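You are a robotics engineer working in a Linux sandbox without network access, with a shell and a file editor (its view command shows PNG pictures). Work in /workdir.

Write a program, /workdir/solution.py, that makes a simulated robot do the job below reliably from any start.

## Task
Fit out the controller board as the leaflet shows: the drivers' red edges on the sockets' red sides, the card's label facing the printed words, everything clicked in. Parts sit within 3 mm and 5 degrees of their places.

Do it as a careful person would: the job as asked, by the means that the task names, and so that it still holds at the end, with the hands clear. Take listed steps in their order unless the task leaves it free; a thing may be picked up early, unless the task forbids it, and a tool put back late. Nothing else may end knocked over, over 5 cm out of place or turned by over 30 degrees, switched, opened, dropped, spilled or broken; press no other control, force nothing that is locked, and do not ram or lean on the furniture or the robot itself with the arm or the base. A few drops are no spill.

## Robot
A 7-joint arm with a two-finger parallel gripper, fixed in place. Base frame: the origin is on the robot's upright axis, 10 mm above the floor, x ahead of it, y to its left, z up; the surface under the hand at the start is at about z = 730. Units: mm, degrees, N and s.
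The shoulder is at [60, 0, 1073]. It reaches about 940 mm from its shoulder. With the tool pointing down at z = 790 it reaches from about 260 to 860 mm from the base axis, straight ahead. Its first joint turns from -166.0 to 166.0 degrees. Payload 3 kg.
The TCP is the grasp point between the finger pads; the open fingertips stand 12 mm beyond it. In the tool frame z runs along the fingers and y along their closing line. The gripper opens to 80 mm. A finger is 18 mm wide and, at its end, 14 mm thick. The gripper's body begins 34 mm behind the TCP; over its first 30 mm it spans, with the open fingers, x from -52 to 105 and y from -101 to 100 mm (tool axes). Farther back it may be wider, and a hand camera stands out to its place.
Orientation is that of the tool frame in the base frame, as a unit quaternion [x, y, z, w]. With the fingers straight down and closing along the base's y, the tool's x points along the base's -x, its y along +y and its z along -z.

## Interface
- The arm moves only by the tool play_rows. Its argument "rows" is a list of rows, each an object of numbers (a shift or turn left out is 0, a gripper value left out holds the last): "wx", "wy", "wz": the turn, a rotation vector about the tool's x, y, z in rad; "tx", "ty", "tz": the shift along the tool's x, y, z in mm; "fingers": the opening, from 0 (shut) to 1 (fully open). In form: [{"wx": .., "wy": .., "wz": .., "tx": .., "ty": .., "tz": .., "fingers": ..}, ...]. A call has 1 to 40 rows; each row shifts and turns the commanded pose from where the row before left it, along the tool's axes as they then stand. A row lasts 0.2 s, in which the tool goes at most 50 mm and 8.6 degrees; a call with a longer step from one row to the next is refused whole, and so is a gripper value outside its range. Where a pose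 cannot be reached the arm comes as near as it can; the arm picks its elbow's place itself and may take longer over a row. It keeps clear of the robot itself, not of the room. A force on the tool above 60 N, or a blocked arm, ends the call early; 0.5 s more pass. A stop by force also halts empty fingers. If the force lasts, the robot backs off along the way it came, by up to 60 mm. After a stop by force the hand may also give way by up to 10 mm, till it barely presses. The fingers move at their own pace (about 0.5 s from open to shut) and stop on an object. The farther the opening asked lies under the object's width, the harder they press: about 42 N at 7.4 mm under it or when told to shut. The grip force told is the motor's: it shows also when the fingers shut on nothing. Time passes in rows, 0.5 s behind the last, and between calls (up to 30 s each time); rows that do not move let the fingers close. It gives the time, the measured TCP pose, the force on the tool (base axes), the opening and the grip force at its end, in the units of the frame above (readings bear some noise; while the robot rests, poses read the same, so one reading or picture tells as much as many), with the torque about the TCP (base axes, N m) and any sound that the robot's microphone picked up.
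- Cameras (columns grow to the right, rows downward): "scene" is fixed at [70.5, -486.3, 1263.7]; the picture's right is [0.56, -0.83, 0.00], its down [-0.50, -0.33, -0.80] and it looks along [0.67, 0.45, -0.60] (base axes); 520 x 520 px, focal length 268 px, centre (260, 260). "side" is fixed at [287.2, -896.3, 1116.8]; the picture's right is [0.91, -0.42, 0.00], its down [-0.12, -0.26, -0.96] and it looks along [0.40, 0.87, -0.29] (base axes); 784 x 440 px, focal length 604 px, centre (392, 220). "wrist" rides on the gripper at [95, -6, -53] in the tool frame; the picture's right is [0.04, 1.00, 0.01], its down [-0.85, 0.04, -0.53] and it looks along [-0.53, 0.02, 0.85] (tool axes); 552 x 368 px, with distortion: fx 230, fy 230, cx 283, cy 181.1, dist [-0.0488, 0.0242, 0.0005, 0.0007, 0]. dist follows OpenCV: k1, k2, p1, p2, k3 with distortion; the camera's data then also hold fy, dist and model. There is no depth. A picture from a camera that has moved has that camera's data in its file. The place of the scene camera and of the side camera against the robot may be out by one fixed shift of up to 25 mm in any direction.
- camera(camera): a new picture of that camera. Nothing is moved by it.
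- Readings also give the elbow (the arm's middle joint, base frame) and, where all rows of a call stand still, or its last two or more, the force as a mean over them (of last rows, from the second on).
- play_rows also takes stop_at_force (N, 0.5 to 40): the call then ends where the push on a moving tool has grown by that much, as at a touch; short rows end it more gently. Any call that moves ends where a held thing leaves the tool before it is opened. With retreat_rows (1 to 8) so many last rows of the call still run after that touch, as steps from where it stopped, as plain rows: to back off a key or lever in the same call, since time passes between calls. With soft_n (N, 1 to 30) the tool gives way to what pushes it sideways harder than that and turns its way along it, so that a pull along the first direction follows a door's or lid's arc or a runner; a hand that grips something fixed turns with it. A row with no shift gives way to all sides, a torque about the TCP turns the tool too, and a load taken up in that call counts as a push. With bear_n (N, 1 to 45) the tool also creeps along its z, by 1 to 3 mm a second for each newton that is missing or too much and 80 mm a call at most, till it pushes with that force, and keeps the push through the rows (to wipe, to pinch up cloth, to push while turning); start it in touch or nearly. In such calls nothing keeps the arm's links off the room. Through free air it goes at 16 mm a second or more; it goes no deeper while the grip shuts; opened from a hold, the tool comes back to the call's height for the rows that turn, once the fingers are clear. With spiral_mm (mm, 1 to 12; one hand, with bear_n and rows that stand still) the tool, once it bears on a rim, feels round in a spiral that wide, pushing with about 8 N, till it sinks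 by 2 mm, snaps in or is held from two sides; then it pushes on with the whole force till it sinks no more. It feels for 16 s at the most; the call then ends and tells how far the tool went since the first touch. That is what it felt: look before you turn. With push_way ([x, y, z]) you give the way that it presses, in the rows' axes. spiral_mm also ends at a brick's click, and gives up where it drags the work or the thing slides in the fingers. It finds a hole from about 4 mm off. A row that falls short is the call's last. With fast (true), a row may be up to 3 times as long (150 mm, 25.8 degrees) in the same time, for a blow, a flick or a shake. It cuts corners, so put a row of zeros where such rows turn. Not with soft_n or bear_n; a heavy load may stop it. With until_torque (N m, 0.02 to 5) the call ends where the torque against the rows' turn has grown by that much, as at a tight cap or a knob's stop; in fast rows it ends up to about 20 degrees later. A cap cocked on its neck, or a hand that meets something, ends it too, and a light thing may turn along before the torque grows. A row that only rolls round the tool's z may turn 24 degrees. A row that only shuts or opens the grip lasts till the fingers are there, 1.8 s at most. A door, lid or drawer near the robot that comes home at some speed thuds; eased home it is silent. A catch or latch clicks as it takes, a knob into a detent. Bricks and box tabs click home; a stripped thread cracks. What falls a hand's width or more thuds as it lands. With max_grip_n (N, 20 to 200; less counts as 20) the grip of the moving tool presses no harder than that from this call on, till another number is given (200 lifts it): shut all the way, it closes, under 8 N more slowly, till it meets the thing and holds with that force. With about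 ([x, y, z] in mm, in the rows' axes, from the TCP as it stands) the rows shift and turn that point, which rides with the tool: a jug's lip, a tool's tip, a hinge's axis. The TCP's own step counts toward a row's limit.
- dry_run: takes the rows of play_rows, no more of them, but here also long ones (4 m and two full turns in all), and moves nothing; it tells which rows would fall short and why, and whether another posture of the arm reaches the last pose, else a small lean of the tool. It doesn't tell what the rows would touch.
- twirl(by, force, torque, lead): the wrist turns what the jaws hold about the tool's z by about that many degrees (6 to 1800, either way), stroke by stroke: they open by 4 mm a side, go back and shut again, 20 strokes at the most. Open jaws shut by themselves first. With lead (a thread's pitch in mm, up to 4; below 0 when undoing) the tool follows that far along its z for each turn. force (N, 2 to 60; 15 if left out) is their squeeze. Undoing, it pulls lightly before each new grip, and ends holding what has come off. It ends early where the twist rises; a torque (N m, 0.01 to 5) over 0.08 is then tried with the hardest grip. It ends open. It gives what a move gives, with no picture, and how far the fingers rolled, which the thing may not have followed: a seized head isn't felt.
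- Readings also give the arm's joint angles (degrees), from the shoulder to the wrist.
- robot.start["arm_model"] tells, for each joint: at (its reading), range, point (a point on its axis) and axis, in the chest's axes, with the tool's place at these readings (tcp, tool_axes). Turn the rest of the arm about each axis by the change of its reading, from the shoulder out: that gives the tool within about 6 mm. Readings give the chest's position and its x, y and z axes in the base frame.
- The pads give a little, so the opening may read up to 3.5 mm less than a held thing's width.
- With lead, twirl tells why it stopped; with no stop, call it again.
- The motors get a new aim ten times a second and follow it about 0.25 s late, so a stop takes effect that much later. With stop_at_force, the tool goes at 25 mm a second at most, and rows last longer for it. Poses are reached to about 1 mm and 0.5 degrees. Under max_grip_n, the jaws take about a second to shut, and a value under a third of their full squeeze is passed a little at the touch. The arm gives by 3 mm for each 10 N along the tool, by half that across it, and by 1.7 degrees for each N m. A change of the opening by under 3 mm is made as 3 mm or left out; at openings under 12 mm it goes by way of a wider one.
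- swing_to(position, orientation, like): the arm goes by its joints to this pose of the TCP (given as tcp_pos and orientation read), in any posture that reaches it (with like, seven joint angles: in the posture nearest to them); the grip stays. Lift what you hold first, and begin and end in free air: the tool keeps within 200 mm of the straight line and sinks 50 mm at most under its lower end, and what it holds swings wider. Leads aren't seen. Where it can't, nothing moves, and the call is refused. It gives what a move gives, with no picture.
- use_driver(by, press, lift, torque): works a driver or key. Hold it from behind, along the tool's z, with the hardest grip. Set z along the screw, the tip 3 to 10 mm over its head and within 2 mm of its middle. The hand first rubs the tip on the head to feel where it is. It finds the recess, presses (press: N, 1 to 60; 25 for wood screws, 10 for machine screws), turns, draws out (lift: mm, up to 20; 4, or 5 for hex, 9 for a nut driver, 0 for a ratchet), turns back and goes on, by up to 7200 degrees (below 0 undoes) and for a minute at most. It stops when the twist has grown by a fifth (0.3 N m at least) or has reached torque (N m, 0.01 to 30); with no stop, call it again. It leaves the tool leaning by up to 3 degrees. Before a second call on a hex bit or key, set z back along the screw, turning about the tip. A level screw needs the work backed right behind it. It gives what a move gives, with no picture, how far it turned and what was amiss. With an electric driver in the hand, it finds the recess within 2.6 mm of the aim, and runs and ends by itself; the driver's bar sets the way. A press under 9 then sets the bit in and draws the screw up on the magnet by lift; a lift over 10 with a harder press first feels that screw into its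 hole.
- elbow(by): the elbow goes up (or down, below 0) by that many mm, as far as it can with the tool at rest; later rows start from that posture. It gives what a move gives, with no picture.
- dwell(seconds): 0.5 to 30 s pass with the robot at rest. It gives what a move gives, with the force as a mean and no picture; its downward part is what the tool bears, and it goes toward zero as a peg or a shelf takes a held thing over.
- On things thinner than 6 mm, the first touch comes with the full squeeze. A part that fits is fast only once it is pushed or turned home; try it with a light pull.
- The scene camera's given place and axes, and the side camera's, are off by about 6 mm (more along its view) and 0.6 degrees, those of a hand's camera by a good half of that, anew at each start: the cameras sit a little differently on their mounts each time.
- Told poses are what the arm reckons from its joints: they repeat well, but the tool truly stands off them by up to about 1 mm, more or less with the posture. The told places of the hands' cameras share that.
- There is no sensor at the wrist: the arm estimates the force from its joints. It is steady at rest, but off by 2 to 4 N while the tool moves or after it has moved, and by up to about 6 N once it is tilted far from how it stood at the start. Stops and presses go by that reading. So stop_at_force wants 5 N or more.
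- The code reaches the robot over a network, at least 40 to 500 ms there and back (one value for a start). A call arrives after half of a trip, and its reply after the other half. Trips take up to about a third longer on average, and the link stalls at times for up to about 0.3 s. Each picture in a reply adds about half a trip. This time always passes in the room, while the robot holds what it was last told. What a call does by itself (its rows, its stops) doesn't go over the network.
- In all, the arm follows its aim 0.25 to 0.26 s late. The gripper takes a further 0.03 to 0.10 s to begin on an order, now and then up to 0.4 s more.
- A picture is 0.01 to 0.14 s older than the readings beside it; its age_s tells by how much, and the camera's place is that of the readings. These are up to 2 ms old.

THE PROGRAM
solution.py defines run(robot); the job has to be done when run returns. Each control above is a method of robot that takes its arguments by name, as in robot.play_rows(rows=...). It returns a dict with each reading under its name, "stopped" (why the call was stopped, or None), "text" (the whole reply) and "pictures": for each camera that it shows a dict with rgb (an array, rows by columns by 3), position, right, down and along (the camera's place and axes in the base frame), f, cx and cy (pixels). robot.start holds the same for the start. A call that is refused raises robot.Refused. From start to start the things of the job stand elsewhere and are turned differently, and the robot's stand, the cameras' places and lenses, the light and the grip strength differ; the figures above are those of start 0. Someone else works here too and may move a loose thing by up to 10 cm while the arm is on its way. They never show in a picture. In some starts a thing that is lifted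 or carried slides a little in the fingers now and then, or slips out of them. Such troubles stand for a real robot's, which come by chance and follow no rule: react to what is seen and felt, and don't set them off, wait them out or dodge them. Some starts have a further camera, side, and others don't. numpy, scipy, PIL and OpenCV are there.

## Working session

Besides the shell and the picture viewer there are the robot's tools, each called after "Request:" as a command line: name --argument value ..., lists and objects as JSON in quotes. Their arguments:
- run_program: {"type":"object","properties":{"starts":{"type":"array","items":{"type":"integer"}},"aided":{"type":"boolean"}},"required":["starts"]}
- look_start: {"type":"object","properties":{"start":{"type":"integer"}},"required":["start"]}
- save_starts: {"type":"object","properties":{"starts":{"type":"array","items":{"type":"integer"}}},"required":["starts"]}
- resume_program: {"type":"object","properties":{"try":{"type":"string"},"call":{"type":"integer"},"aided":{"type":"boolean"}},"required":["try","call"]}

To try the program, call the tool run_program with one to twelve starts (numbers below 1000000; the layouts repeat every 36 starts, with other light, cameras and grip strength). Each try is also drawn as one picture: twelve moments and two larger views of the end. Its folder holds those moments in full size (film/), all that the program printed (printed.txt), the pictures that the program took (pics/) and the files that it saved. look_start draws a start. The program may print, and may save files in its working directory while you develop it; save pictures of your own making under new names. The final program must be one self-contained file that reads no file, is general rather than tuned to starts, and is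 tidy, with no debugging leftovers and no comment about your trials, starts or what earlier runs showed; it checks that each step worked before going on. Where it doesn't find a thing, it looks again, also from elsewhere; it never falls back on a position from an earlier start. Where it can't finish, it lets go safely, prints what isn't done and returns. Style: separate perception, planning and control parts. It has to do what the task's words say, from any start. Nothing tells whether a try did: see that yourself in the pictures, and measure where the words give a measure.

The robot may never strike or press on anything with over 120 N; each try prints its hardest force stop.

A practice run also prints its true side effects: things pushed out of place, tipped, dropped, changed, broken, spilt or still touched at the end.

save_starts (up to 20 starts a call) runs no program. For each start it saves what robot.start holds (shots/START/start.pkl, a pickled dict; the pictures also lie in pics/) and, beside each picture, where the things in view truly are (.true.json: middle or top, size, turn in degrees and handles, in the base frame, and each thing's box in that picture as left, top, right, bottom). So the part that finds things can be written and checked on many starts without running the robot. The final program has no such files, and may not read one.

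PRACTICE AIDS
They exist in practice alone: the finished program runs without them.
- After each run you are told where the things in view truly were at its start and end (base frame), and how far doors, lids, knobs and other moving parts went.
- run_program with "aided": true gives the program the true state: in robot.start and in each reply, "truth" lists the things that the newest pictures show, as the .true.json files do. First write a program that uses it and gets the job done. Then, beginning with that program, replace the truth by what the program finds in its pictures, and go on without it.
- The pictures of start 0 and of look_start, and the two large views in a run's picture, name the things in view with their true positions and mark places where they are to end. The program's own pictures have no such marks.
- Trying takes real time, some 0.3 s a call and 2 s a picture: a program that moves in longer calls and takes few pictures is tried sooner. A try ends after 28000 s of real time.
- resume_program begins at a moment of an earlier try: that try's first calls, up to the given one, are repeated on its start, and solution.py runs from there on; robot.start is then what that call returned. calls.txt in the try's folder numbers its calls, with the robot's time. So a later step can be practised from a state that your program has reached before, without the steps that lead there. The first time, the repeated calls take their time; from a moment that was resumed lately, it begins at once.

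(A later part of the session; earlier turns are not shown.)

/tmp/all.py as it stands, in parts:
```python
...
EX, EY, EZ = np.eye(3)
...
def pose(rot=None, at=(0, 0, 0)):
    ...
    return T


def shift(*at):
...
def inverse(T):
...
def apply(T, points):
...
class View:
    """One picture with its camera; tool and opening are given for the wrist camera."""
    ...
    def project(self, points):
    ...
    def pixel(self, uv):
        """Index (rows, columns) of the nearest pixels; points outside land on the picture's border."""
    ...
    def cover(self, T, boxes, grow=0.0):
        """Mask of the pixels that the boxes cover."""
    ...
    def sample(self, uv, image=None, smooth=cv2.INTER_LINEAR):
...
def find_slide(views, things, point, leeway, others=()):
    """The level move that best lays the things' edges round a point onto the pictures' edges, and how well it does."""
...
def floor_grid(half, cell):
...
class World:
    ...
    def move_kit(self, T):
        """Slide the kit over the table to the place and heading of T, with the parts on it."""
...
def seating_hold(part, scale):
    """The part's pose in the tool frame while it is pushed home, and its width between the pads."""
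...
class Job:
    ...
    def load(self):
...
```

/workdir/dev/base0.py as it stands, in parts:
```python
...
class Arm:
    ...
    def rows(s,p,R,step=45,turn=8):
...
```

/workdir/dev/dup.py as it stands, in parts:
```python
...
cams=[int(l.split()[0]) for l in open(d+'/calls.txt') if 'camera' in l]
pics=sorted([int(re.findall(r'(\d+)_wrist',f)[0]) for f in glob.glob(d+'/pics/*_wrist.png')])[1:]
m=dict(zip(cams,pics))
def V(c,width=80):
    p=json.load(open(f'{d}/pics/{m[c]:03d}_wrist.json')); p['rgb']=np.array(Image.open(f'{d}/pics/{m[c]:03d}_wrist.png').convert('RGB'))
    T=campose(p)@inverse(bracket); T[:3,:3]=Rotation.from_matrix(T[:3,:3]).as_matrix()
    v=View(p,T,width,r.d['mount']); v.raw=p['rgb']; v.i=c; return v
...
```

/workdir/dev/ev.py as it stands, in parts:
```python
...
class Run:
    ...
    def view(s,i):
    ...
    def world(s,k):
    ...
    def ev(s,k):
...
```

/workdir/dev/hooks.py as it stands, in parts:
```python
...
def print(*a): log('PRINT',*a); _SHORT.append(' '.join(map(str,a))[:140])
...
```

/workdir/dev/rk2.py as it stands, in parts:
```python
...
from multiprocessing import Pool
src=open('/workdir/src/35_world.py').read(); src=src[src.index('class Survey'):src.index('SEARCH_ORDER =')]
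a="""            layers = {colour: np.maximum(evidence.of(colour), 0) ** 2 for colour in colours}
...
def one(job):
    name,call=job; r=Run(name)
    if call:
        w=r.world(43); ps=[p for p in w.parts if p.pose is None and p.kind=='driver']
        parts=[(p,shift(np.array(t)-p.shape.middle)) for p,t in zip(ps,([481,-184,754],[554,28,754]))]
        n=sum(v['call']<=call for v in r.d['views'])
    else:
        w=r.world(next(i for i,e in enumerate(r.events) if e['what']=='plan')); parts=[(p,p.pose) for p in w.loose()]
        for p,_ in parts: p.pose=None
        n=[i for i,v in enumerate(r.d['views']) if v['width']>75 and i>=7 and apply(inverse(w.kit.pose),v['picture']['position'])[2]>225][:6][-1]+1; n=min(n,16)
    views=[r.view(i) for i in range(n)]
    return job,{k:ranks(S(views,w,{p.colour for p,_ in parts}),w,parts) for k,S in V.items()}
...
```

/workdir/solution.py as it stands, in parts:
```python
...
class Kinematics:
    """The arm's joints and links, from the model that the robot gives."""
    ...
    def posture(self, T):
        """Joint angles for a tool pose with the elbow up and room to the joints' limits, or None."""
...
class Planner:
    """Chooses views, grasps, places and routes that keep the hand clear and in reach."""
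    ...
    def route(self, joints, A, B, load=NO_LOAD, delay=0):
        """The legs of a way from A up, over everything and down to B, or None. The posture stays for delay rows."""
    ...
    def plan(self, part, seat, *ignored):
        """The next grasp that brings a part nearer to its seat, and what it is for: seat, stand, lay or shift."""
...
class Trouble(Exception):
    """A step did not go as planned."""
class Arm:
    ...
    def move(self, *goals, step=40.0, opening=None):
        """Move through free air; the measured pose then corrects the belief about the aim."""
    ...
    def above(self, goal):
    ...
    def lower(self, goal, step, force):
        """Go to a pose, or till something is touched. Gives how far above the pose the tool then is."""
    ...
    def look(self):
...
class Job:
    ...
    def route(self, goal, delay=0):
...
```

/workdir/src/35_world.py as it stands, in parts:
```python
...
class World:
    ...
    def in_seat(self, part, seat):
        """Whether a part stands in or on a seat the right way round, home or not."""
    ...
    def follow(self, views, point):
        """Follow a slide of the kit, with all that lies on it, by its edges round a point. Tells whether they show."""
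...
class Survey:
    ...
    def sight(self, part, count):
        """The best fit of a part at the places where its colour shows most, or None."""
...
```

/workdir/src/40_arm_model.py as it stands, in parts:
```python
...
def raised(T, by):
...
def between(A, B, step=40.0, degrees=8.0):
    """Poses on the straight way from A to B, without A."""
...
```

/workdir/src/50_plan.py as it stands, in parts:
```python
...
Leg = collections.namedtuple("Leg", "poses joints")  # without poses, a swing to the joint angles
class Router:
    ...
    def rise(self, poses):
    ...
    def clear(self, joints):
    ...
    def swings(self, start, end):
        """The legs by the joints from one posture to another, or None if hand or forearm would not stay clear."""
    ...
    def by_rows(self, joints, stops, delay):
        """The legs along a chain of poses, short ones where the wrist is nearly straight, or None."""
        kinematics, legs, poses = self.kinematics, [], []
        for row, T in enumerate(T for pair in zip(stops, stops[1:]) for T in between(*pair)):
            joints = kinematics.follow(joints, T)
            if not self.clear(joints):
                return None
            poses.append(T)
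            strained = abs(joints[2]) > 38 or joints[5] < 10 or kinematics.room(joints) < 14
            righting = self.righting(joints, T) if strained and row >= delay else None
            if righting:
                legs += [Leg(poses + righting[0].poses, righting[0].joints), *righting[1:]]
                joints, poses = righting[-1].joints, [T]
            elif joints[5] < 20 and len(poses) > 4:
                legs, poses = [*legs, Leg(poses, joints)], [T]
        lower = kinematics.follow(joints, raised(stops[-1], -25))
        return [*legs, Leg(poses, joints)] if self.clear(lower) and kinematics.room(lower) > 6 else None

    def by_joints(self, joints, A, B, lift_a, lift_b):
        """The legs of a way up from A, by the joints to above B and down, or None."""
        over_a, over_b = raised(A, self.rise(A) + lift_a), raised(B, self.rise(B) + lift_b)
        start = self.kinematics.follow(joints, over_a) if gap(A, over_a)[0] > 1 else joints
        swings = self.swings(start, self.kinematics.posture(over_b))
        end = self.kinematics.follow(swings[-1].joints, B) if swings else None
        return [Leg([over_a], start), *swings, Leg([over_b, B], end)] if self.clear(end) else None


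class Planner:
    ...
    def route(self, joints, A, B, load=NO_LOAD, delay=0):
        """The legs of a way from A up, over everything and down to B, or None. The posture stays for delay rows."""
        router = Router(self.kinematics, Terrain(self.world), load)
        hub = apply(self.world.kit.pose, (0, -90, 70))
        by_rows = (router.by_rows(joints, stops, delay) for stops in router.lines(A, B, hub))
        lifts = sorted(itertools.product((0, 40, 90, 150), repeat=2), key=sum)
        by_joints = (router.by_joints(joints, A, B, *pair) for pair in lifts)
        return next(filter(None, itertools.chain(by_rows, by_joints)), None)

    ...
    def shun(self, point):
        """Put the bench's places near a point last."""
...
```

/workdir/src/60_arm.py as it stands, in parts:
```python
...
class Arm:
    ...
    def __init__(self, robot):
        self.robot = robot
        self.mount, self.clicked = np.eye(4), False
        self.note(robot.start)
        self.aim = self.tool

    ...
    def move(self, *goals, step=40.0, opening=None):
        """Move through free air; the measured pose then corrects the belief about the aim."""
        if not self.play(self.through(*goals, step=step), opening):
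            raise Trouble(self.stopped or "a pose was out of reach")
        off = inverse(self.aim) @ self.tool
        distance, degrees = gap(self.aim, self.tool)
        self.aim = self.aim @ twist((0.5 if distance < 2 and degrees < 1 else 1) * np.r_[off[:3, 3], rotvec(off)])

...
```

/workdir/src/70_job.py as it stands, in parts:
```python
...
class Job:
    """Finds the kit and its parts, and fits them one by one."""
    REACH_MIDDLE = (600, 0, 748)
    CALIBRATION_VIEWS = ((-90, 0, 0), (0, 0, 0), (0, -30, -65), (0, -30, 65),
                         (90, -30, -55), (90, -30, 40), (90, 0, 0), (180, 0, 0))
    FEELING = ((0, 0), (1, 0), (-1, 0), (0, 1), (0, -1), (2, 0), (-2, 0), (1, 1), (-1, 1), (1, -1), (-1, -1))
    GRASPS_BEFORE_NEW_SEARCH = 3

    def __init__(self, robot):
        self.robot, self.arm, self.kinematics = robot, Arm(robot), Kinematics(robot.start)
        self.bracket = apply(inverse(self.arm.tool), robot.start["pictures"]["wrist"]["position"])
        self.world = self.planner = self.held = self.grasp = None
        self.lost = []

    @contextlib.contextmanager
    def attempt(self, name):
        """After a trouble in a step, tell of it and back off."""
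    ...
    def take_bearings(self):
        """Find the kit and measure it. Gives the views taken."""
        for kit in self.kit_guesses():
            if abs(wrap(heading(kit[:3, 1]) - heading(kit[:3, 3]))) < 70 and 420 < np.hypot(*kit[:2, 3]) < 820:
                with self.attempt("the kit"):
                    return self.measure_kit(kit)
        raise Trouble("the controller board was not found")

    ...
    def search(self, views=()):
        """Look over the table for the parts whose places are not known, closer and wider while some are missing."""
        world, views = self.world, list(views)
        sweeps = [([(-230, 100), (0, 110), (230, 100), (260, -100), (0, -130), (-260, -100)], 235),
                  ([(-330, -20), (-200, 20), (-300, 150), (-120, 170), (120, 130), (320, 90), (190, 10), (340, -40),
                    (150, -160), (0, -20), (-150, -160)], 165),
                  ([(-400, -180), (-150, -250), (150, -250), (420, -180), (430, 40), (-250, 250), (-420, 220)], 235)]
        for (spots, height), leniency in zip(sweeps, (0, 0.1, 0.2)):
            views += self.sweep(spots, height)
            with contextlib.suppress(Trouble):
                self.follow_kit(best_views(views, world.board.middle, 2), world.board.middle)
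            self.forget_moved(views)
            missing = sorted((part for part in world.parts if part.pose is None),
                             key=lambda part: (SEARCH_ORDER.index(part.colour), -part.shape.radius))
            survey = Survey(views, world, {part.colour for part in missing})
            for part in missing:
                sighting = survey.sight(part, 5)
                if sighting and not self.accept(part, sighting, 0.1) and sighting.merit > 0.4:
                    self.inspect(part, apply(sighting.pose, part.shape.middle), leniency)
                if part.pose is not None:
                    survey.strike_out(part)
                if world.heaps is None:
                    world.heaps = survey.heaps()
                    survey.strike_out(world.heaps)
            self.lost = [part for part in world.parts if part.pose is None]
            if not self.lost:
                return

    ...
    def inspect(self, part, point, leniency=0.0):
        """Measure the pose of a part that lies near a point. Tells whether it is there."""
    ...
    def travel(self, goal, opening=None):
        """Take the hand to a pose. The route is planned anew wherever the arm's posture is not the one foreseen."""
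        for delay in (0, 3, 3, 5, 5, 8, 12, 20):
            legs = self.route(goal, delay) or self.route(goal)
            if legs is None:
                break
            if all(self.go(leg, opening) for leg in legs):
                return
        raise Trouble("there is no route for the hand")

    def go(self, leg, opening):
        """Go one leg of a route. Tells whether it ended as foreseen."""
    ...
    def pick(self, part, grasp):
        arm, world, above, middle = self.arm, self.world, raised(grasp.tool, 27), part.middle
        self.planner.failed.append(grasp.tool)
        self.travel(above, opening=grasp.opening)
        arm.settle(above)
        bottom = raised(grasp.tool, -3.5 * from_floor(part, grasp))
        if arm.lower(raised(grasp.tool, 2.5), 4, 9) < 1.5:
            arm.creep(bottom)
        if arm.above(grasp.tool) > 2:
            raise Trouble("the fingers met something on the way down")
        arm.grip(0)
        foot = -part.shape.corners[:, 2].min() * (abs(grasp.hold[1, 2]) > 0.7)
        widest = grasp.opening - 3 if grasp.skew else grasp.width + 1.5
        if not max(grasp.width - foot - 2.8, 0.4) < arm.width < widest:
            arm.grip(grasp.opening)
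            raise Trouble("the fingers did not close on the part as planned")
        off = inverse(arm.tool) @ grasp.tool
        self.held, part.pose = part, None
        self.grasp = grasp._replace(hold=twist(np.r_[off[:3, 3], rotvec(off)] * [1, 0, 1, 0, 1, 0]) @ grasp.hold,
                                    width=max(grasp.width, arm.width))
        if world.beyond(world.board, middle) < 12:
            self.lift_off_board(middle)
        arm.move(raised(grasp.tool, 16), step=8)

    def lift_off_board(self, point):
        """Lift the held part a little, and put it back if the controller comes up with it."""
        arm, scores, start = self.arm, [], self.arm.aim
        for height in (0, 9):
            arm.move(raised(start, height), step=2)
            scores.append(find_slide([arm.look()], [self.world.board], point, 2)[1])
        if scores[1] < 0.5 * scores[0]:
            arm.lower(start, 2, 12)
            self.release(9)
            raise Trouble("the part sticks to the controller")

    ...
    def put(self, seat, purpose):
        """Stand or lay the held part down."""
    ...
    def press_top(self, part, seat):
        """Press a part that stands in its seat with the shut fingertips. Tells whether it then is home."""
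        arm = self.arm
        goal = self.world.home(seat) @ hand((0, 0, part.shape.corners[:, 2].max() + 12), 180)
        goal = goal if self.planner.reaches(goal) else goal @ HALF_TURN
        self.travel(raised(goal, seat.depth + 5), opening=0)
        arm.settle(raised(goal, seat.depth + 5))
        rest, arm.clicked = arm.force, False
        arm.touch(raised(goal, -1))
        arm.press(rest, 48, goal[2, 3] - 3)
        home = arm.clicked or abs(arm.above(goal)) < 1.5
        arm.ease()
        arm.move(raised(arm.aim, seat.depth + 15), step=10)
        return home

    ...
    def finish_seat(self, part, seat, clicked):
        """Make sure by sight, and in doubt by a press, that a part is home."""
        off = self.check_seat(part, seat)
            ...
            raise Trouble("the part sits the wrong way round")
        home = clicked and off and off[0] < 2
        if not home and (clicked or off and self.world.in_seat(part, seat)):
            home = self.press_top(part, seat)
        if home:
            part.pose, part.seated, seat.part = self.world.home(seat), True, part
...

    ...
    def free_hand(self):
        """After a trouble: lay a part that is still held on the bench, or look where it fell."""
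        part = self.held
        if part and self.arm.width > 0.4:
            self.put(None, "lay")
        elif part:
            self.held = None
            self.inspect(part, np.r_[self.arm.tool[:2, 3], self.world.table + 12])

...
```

```bash
cd /workdir/dev && grep -n "def sample" -A6 ../src/20_views.py; grep -n "def sees" -A7 ../src/20_views.py; grep -n "def cover" -A3 ../src/20_views.py; grep -n "def draw_controller" -A6 ../src/10_drawings.py; awk '$1>=1308 && $1<=1325{printf "%s:%s ", $1,substr($4,1,1)} END{print ""}' ../runs/041_start1157/calls.txt; grep -c "board score" ../runs/*/log.txt | grep -v ":0" | tr '\n' ' '; grep -l "sticks to" ../runs/*/log.txt
```

```text
98:    def sample(self, uv, image=None, smooth=cv2.INTER_LINEAR):
99-        uv = uv.astype(np.float32)
100-        return cv2.remap(self.rgb if image is None else image, uv[..., 0], uv[..., 1], smooth,
101-                         borderMode=cv2.BORDER_REPLICATE)
102-
103-
104-class EdgeMatch:
70:    def sees(self, points):
71-        return self.clear[self.pixel(self.project(points))]
72-
73-    def cover(self, T, boxes, grow=0.0):
74-        """Mask of the pixels that the boxes cover."""
75-        mask = np.zeros(self.rgb.shape[:2], bool)
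76-        camera = inverse(T) @ self.pose
77-        q = apply(inverse(camera), corners(boxes + [[-grow], [grow]]))
73:    def cover(self, T, boxes, grow=0.0):
74-        """Mask of the pixels that the boxes cover."""
75-        mask = np.zeros(self.rgb.shape[:2], bool)
76-        camera = inverse(T) @ self.pose
36:def draw_controller():
37-    blocks = [("pcb", box((179.8, 99.8), (4.9, 9.4))),
38-              ("black", box((13.8, 13.8), (9.4, 11), -18, -6)), ("black", box((7.6, 7.6), (9.4, 11), 22, -6))]
39-    lines = []
40-    for x, y in DRIVER_SOCKETS:
41-        for side, material in ((-1, "red"), (1, "black")):
42-            blocks.append((material, box((9.9, 24.2), (9.4, 18), x + side * 4.95, y)))
1308:p 1309:p 1310:p 1311:c 1312:p 1313:c 1314:p 1315:p 1316:c 1317:p 1318:c 1319:p 1320:p 1321:c 1322:p 1323:p 1324:p 1325:c 
../runs/025_start1/log.txt:14 ../runs/025_start2/log.txt:4 ../runs/025_start3/log.txt:4 ../runs/027_start12/log.txt:2 ../runs/027_start15/log.txt:2 ../runs/027_start3/log.txt:2 ../runs/033_start31/log.txt:2 ../runs/035_start46/log.txt:2 
```

```bash
cd /workdir/dev && cat > stick.py <<'E'
from ev import *
import re
from PIL import Image
def misfits(before, after, world, part, hold):
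    points = apply(world.board.pose, world.scale * (floor_grid((86, 46), 1) + 9.4 * EZ))
    along = apply(after.tool @ inverse(before.tool), points)
    free = before.clear & ~before.cover(before.tool @ hold, part.shape.boxes, 3)
    shown = free[before.pixel(before.project(points))] & free[after.pixel(after.project(points))]
    first = before.sample(before.project(points))
    return [round(float(np.abs(after.sample(after.project(at)) - first)[shown].mean()),1) for at in (points, along)],shown.sum()
for name in '025_start1 025_start2 025_start3 027_start12 027_start15 027_start3 033_start31 035_start46'.split():
    try: r=Run(name)
    except Exception as e: print(name,'no data'); continue
    L=re.findall(r'\[(\d+) \d+s\]\s+board score (\S+)',open(r.dir+'/log.txt').read())
    calls=[v['call'] for v in r.d['views']]
    for (c0,s0),(c1,s1) in list(zip(L[::2],L[1::2]))[:3]:
        i,j=calls.index(int(c0)),calls.index(int(c1))
        k=max(k for k,e in enumerate(r.events) if e['what']=='plan' and all(max(f['views'])<i for f in r.events[:k] if 'views' in f))
        e,w,part,_=r.ev(k); a,b=r.view(i),r.view(j)
        z=[[t['centre'][2] for t in v.truth or [] if t['name']=='controller board'] for v in (a,b)]
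        print(name,part.kind,'old',s0,s1,'stays/comes',misfits(a,b,w,part,inverse(a.tool)@part.pose),'true z',z,a.rgb.dtype)
r=Run('042_start1157'); w=r.world(47)
def campose(p): return pose(np.array([p['right'],p['down'],p['along']]).T,p['position'])
bracket=inverse(r.view(10).tool)@campose(r.d['views'][10]['picture'])
d='/workdir/runs/041_start1157'
m=dict(zip([int(l.split()[0]) for l in open(d+'/calls.txt') if 'camera' in l],sorted([int(re.findall(r'(\d+)_wrist',f)[0]) for f in glob.glob(d+'/pics/*_wrist.png')])[1:]))
def V(c,width):
    p=json.load(open(f'{d}/pics/{m[c]:03d}_wrist.json')); p['rgb']=np.array(Image.open(f'{d}/pics/{m[c]:03d}_wrist.png').convert('RGB'))
    T=campose(p)@inverse(bracket); T[:3,:3]=Rotation.from_matrix(T[:3,:3]).as_matrix(); return View(p,T,width,r.d['mount'])
w.move_kit(shift(6,-4,0)@w.kit.pose); fan=w.parts[-1]; a,b=V(1311,36),V(1313,36)
print('1157 fan: old',[round(find_slide([v],[w.board],a.tool[:3,3],2)[1],3) for v in (a,b)],'rise',(b.tool-a.tool)[2,3],'stays/comes',misfits(a,b,w,fan,seating_hold(fan,w.scale)[0]))
E
./py stick.py
```

```text
025_start1 fan old 0.000 0.000 stays/comes ([nan, nan], np.int64(0)) true z [[768.0], [768.0]] float32
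025_start1 fan old 0.000 0.000 stays/comes ([nan, nan], np.int64(0)) true z [[768.0], [768.0]] float32
025_start1 fan old 0.000 0.000 stays/comes ([nan, nan], np.int64(0)) true z [[768.0], [768.0]] float32
025_start2 driver old 0.117 0.130 stays/comes ([4.8, 15.2], np.int64(5560)) true z [[775.0], [775.0]] float32
025_start2 fuse old 0.025 0.027 stays/comes ([12.4, 15.0], np.int64(10917)) true z [[775.0], [780.0]] float32
025_start3 driver old 0.042 0.050 stays/comes ([7.4, 15.6], np.int64(10362)) true z [[776.0], [776.0]] float32
025_start3 driver old 0.049 0.039 stays/comes ([3.6, 8.6], np.int64(10506)) true z [[776.0], [777.0]] float32
027_start12 driver old 0.160 0.155 stays/comes ([4.5, 22.2], np.int64(13099)) true z [[777.0], [777.0]] float32
027_start15 driver old 0.092 0.097 stays/comes ([4.0, 19.5], np.int64(10934)) true z [[777.0], [777.0]] float32
027_start3 fuse old 0.044 0.050 stays/comes ([4.5, 26.0], np.int64(8244)) true z [[774.0], [774.0]] float32
033_start31 driver old 0.134 0.135 stays/comes ([8.6, 19.1], np.int64(10590)) true z [[769.0], [769.0]] float32
035_start46 fuse old 0.045 0.067 stays/comes ([4.0, 48.5], np.int64(8497)) true z [[767.0], [767.0]] float32
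1157 fan: old [np.float64(0.019), np.float64(0.021)] rise 6.475627626999881 stays/comes ([14.3, 6.0], np.int64(4779))/workdir/dev/stick.py:10: RuntimeWarning: Mean of empty slice.
  return [round(float(np.abs(after.sample(after.project(at)) - first)[shown].mean()),1) for at in (points, along)],shown.sum()
numpy/_core/_methods.py:144: RuntimeWarning: invalid value encountered in divide
  ret = ret.dtype.type(ret / rcount)
```

```bash
cd /workdir && python3 - <<'E'
def sub(f,a,b):
    s=open(f).read(); assert s.count(a)==1,(f,a); open(f,'w').write(s.replace(a,b))
J,P,W='src/70_job.py','src/50_plan.py','src/35_world.py'
open(W,'a').write('''

def board_came_along(before, after, world, part, hold):
    """Whether the controller has moved with the hand between two views while a part was held."""
    points = apply(world.board.pose, world.scale * (floor_grid((86, 46), 1) + 9.4 * EZ))
    free = before.clear & ~before.cover(before.tool @ hold, part.shape.boxes, 3)
    shown = free[before.pixel(before.project(points))] & free[after.pixel(after.project(points))]
    misfit_still, misfit_moved = (
        np.abs(after.sample(after.project(now)) - before.sample(before.project(points)))[shown].sum()
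        for now in (points, apply(after.tool @ inverse(before.tool), points)))
    return misfit_still > 0.7 * misfit_moved
''')
sub(J,'''            self.lift_off_board(middle)
''','''            self.lift_off_board()
''')
sub(J,'''    def lift_off_board(self, point):
''','''    def lift_off_board(self):
''')
sub(J,'''        arm, scores, start = self.arm, [], self.arm.aim
        for height in (0, 9):
            arm.move(raised(start, height), step=2)
            scores.append(find_slide([arm.look()], [self.world.board], point, 2)[1])
        if scores[1] < 0.5 * scores[0]:
''','''        arm, views, start = self.arm, [], self.arm.aim
        for height in (0, 9):
            arm.move(raised(start, height), step=2)
            views.append(arm.look())
        if board_came_along(*views, self.world, self.held, self.grasp.hold):
''')
# acceptance
sub(J,'''        home = arm.clicked or abs(arm.above(goal)) < 1.5
''','''        home = arm.clicked or -2 < arm.above(goal) < self.TOLERANCE
''')
sub(J,'''        home = clicked and off and off[0] < 2
        if not home and (clicked or off and self.world.in_seat(part, seat)):
            home = self.press_top(part, seat)
''','''        seen = off and self.world.in_seat(part, seat)
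        home = clicked and seen and off[0] < self.TOLERANCE
        if not home and (clicked or seen):
            home = self.press_top(part, seat) or clicked and seen
''')
sub(J,'''    GRASPS_BEFORE_NEW_SEARCH = 3
''','''    GRASPS_BEFORE_NEW_SEARCH = 3
    TOLERANCE = 3
''')
# more candidates
sub(J,'''        for (spots, height), leniency in zip(sweeps, (0, 0.1, 0.2)):
''','''        for (spots, height), leniency, places in zip(sweeps, (0, 0.1, 0.2), (8, 25, 50)):
''')
sub(J,'survey.sight(part, 5)','survey.sight(part, places)')
# guarded descent
sub(J,'''            if all(self.go(leg, opening) for leg in legs):
                return
''','''            if all(self.go(leg, opening) for leg in legs):
                if self.arm.above(goal) > 2 and self.arm.lower(goal, 5, 15) > 3:
                    raise Trouble("the hand met something on the way down")
                return
''')
sub(J,'''        """Take the hand to a pose. The route is planned anew wherever the arm's posture is not the one foreseen."""
''','''        """Take the hand over everything and feel its way down to a pose; plan anew where the posture goes astray."""
''')
sub(J,'''        if part and self.arm.width > 0.4:
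            self.put(None, "lay")
''','''        if part and self.arm.width > 0.4:
            self.planner.shun(below)
            self.put(None, "lay")
''')
sub(J,'''        part = self.held
        if part and self.arm.width > 0.4:
''','''        part, below = self.held, np.r_[self.arm.tool[:2, 3], self.world.table + 12]
        if part and self.arm.width > 0.4:
''')
sub(J,'self.inspect(part, np.r_[self.arm.tool[:2, 3], self.world.table + 12])','self.inspect(part, below)')
sub(P,'''        """The legs along a chain of poses, short ones where the wrist is nearly straight, or None."""
''','''        """The legs along a chain of poses to the last but one, short where the wrist is nearly straight. Or None."""
''')
sub(P,'''        for row, T in enumerate(T for pair in zip(stops, stops[1:]) for T in between(*pair)):
''','''        for row, T in enumerate(T for pair in zip(stops, stops[1:-1]) for T in between(*pair)):
''')
sub(P,'''        end = self.kinematics.follow(swings[-1].joints, B) if swings else None
        return [Leg([over_a], start), *swings, Leg([over_b, B], end)] if self.clear(end) else None
''','''        end = self.kinematics.follow(swings[-1].joints, B) if swings else None
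        return [Leg([over_a], start), *swings, Leg([over_b, raised(B, self.rise(B))], end)] if self.clear(end) else None
''')
sub(P,'''"""The legs of a way up from A, by the joints to above B and down, or None."""''','''"""The legs of a way up from A and by the joints to above B, or None."""''')
sub(P,'''"""The legs of a way from A up, over everything and down to B, or None. The posture stays for delay rows."""''','''"""The legs of a way from A up and over everything to above B, or None. The posture stays for delay rows."""''')
E
cat src/*.py > solution.py; python3 -c "import solution"; awk 'length>120' solution.py; grep -n "def follow" -A26 src/40_arm_model.py; grep -n "def between" -A6 src/00_head.py; grep -n "def find_slide" -A2 src/*.py; grep -n "find_slide(" src/*.py
```

```text
104:    def follow(self, joints, T):
105-        """The joint angles that a row to a pose close by leads to, or None if it would fall short."""
106-        free = np.ones(len(joints), bool)
107-        for _ in range(5):
108-            error, slopes = self.shortfall(joints, T)
109-            slopes = slopes * free
110-            wanted = joints + np.degrees(slopes.T @ np.linalg.solve(slopes @ slopes.T + 5e-4 * np.eye(6), error))
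111-            joints = np.clip(wanted, *(self.limits + [3, -3]).T)
112-            free &= joints == wanted
113-        return self.checked(joints, T, 0)
src/20_views.py:197:def find_slide(views, things, point, leeway, others=()):
src/20_views.py-198-    """The level move that best lays the things' edges round a point onto the pictures' edges, and how well it does."""
src/20_views.py-199-    points = np.vstack([apply(thing.pose, thing.shape.edge_points) for thing in things])
src/20_views.py:197:def find_slide(views, things, point, leeway, others=()):
src/35_world.py:100:            slide, score = find_slide(views, (near, far), point, leeway, parts)
```

```bash
cd /workdir && python3 - <<'E'
def sub(f,a,b):
    s=open(f).read(); assert s.count(a)==1,(f,a); open(f,'w').write(s.replace(a,b))
A='src/60_arm.py'
sub('src/20_views.py','def find_slide(views, things, point, leeway, others=()):','def find_slide(views, things, point, leeway, others):')
sub(A,'self.mount, self.clicked = np.eye(4), False','self.mount, self.clicked, self.knocks = np.eye(4), False, 0')
sub(A,'''            raise Trouble(self.stopped or "a pose was out of reach")
''','''            self.knocks += "passed its limit" in self.text
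            if self.knocks > 2:
                raise RuntimeError("the arm keeps running into something")
            raise Trouble(self.stopped or "a pose was out of reach")
''')
E
cat src/*.py > solution.py; cp solution.py dev/final_v3.py.txt; python3 -c "import solution"; awk 'length>120' solution.py
cd dev && cat > t_route.py <<'E'
exec(open('stick.py').read().split("for name in")[0]); exec("r=Run('042_start1157')"+open('stick.py').read().split("r=Run('042_start1157')")[1])
print('came along',board_came_along(a,b,w,fan,seating_hold(fan,w.scale)[0]))
r=Run('042_start1077'); K=Kinematics(r.d['start']); ks=[k for k,e in enumerate(r.events) if e['what']=='plan']; P=None; out=[]
for k in ks:
    e,w,part,_=r.ev(k); P=P or Planner(K,w); g,why=P.plan(part,None if e['seat'] is None else w.seats[e['seat']])
    if g is None: continue
    A=r.view(next(f for f in r.events[k::-1] if 'views' in f)['views'][-1]).tool; B=raised(g.tool,27)
    legs=P.route(K.posture(A),A,B); T=legs[-1].poses[-1]; out.append((round((T-B)[2,3]),round(float(np.abs((T-B)[:2]).max()),2)))
print(out)
E
./py t_route.py
```

```text
Traceback (most recent call last):
  File "/workdir/dev/t_route.py", line 1, in <module>
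    exec(open('stick.py').read().split("for name in")[0]); exec("r=Run('042_start1157')"+open('stick.py').read().split("r=Run('042_start1157')")[1])
                                                           ~~~~^^^^^^^^^^^^^^^^^^^^^^^^^^^^^^^^^^^^^^^^^^^^^^^^^^^^^^^^^^^^^^^^^^^^^^^^^^^^^^^^^^^^^
  File "<string>", line 10, in <module>
TypeError: find_slide() missing 1 required positional argument: 'others'
```

```bash
cd /workdir/dev && sed -i 's/a.tool\[:3,3\],2)/a.tool[:3,3],2,())/' stick.py && ./py t_route.py; cmp ../solution.py final_v3.py.txt && echo final
```

```text
1157 fan: old [np.float64(0.019), np.float64(0.021)] rise 6.475627626999881 stays/comes ([14.3, 6.0], np.int64(4779))
came along True
[(14, 0.0), (22, 0.0), (12, 0.0), (23, 0.0), (22, 0.0), (13, 0.0), (23, 0.0), (22, 0.0), (13, 0.0), (14, 0.0), (22, 0.0), (12, 0.0), (14, 0.0), (22, 0.0), (13, 0.0), (23, 0.0), (23, 0.0), (6, 0.0), (14, 0.0), (23, 0.0), (6, 0.0), (0, 0.0), (14, 0.0), (13, 0.0), (12, 0.0), (13, 0.0), (1, 0.0)]
final
```

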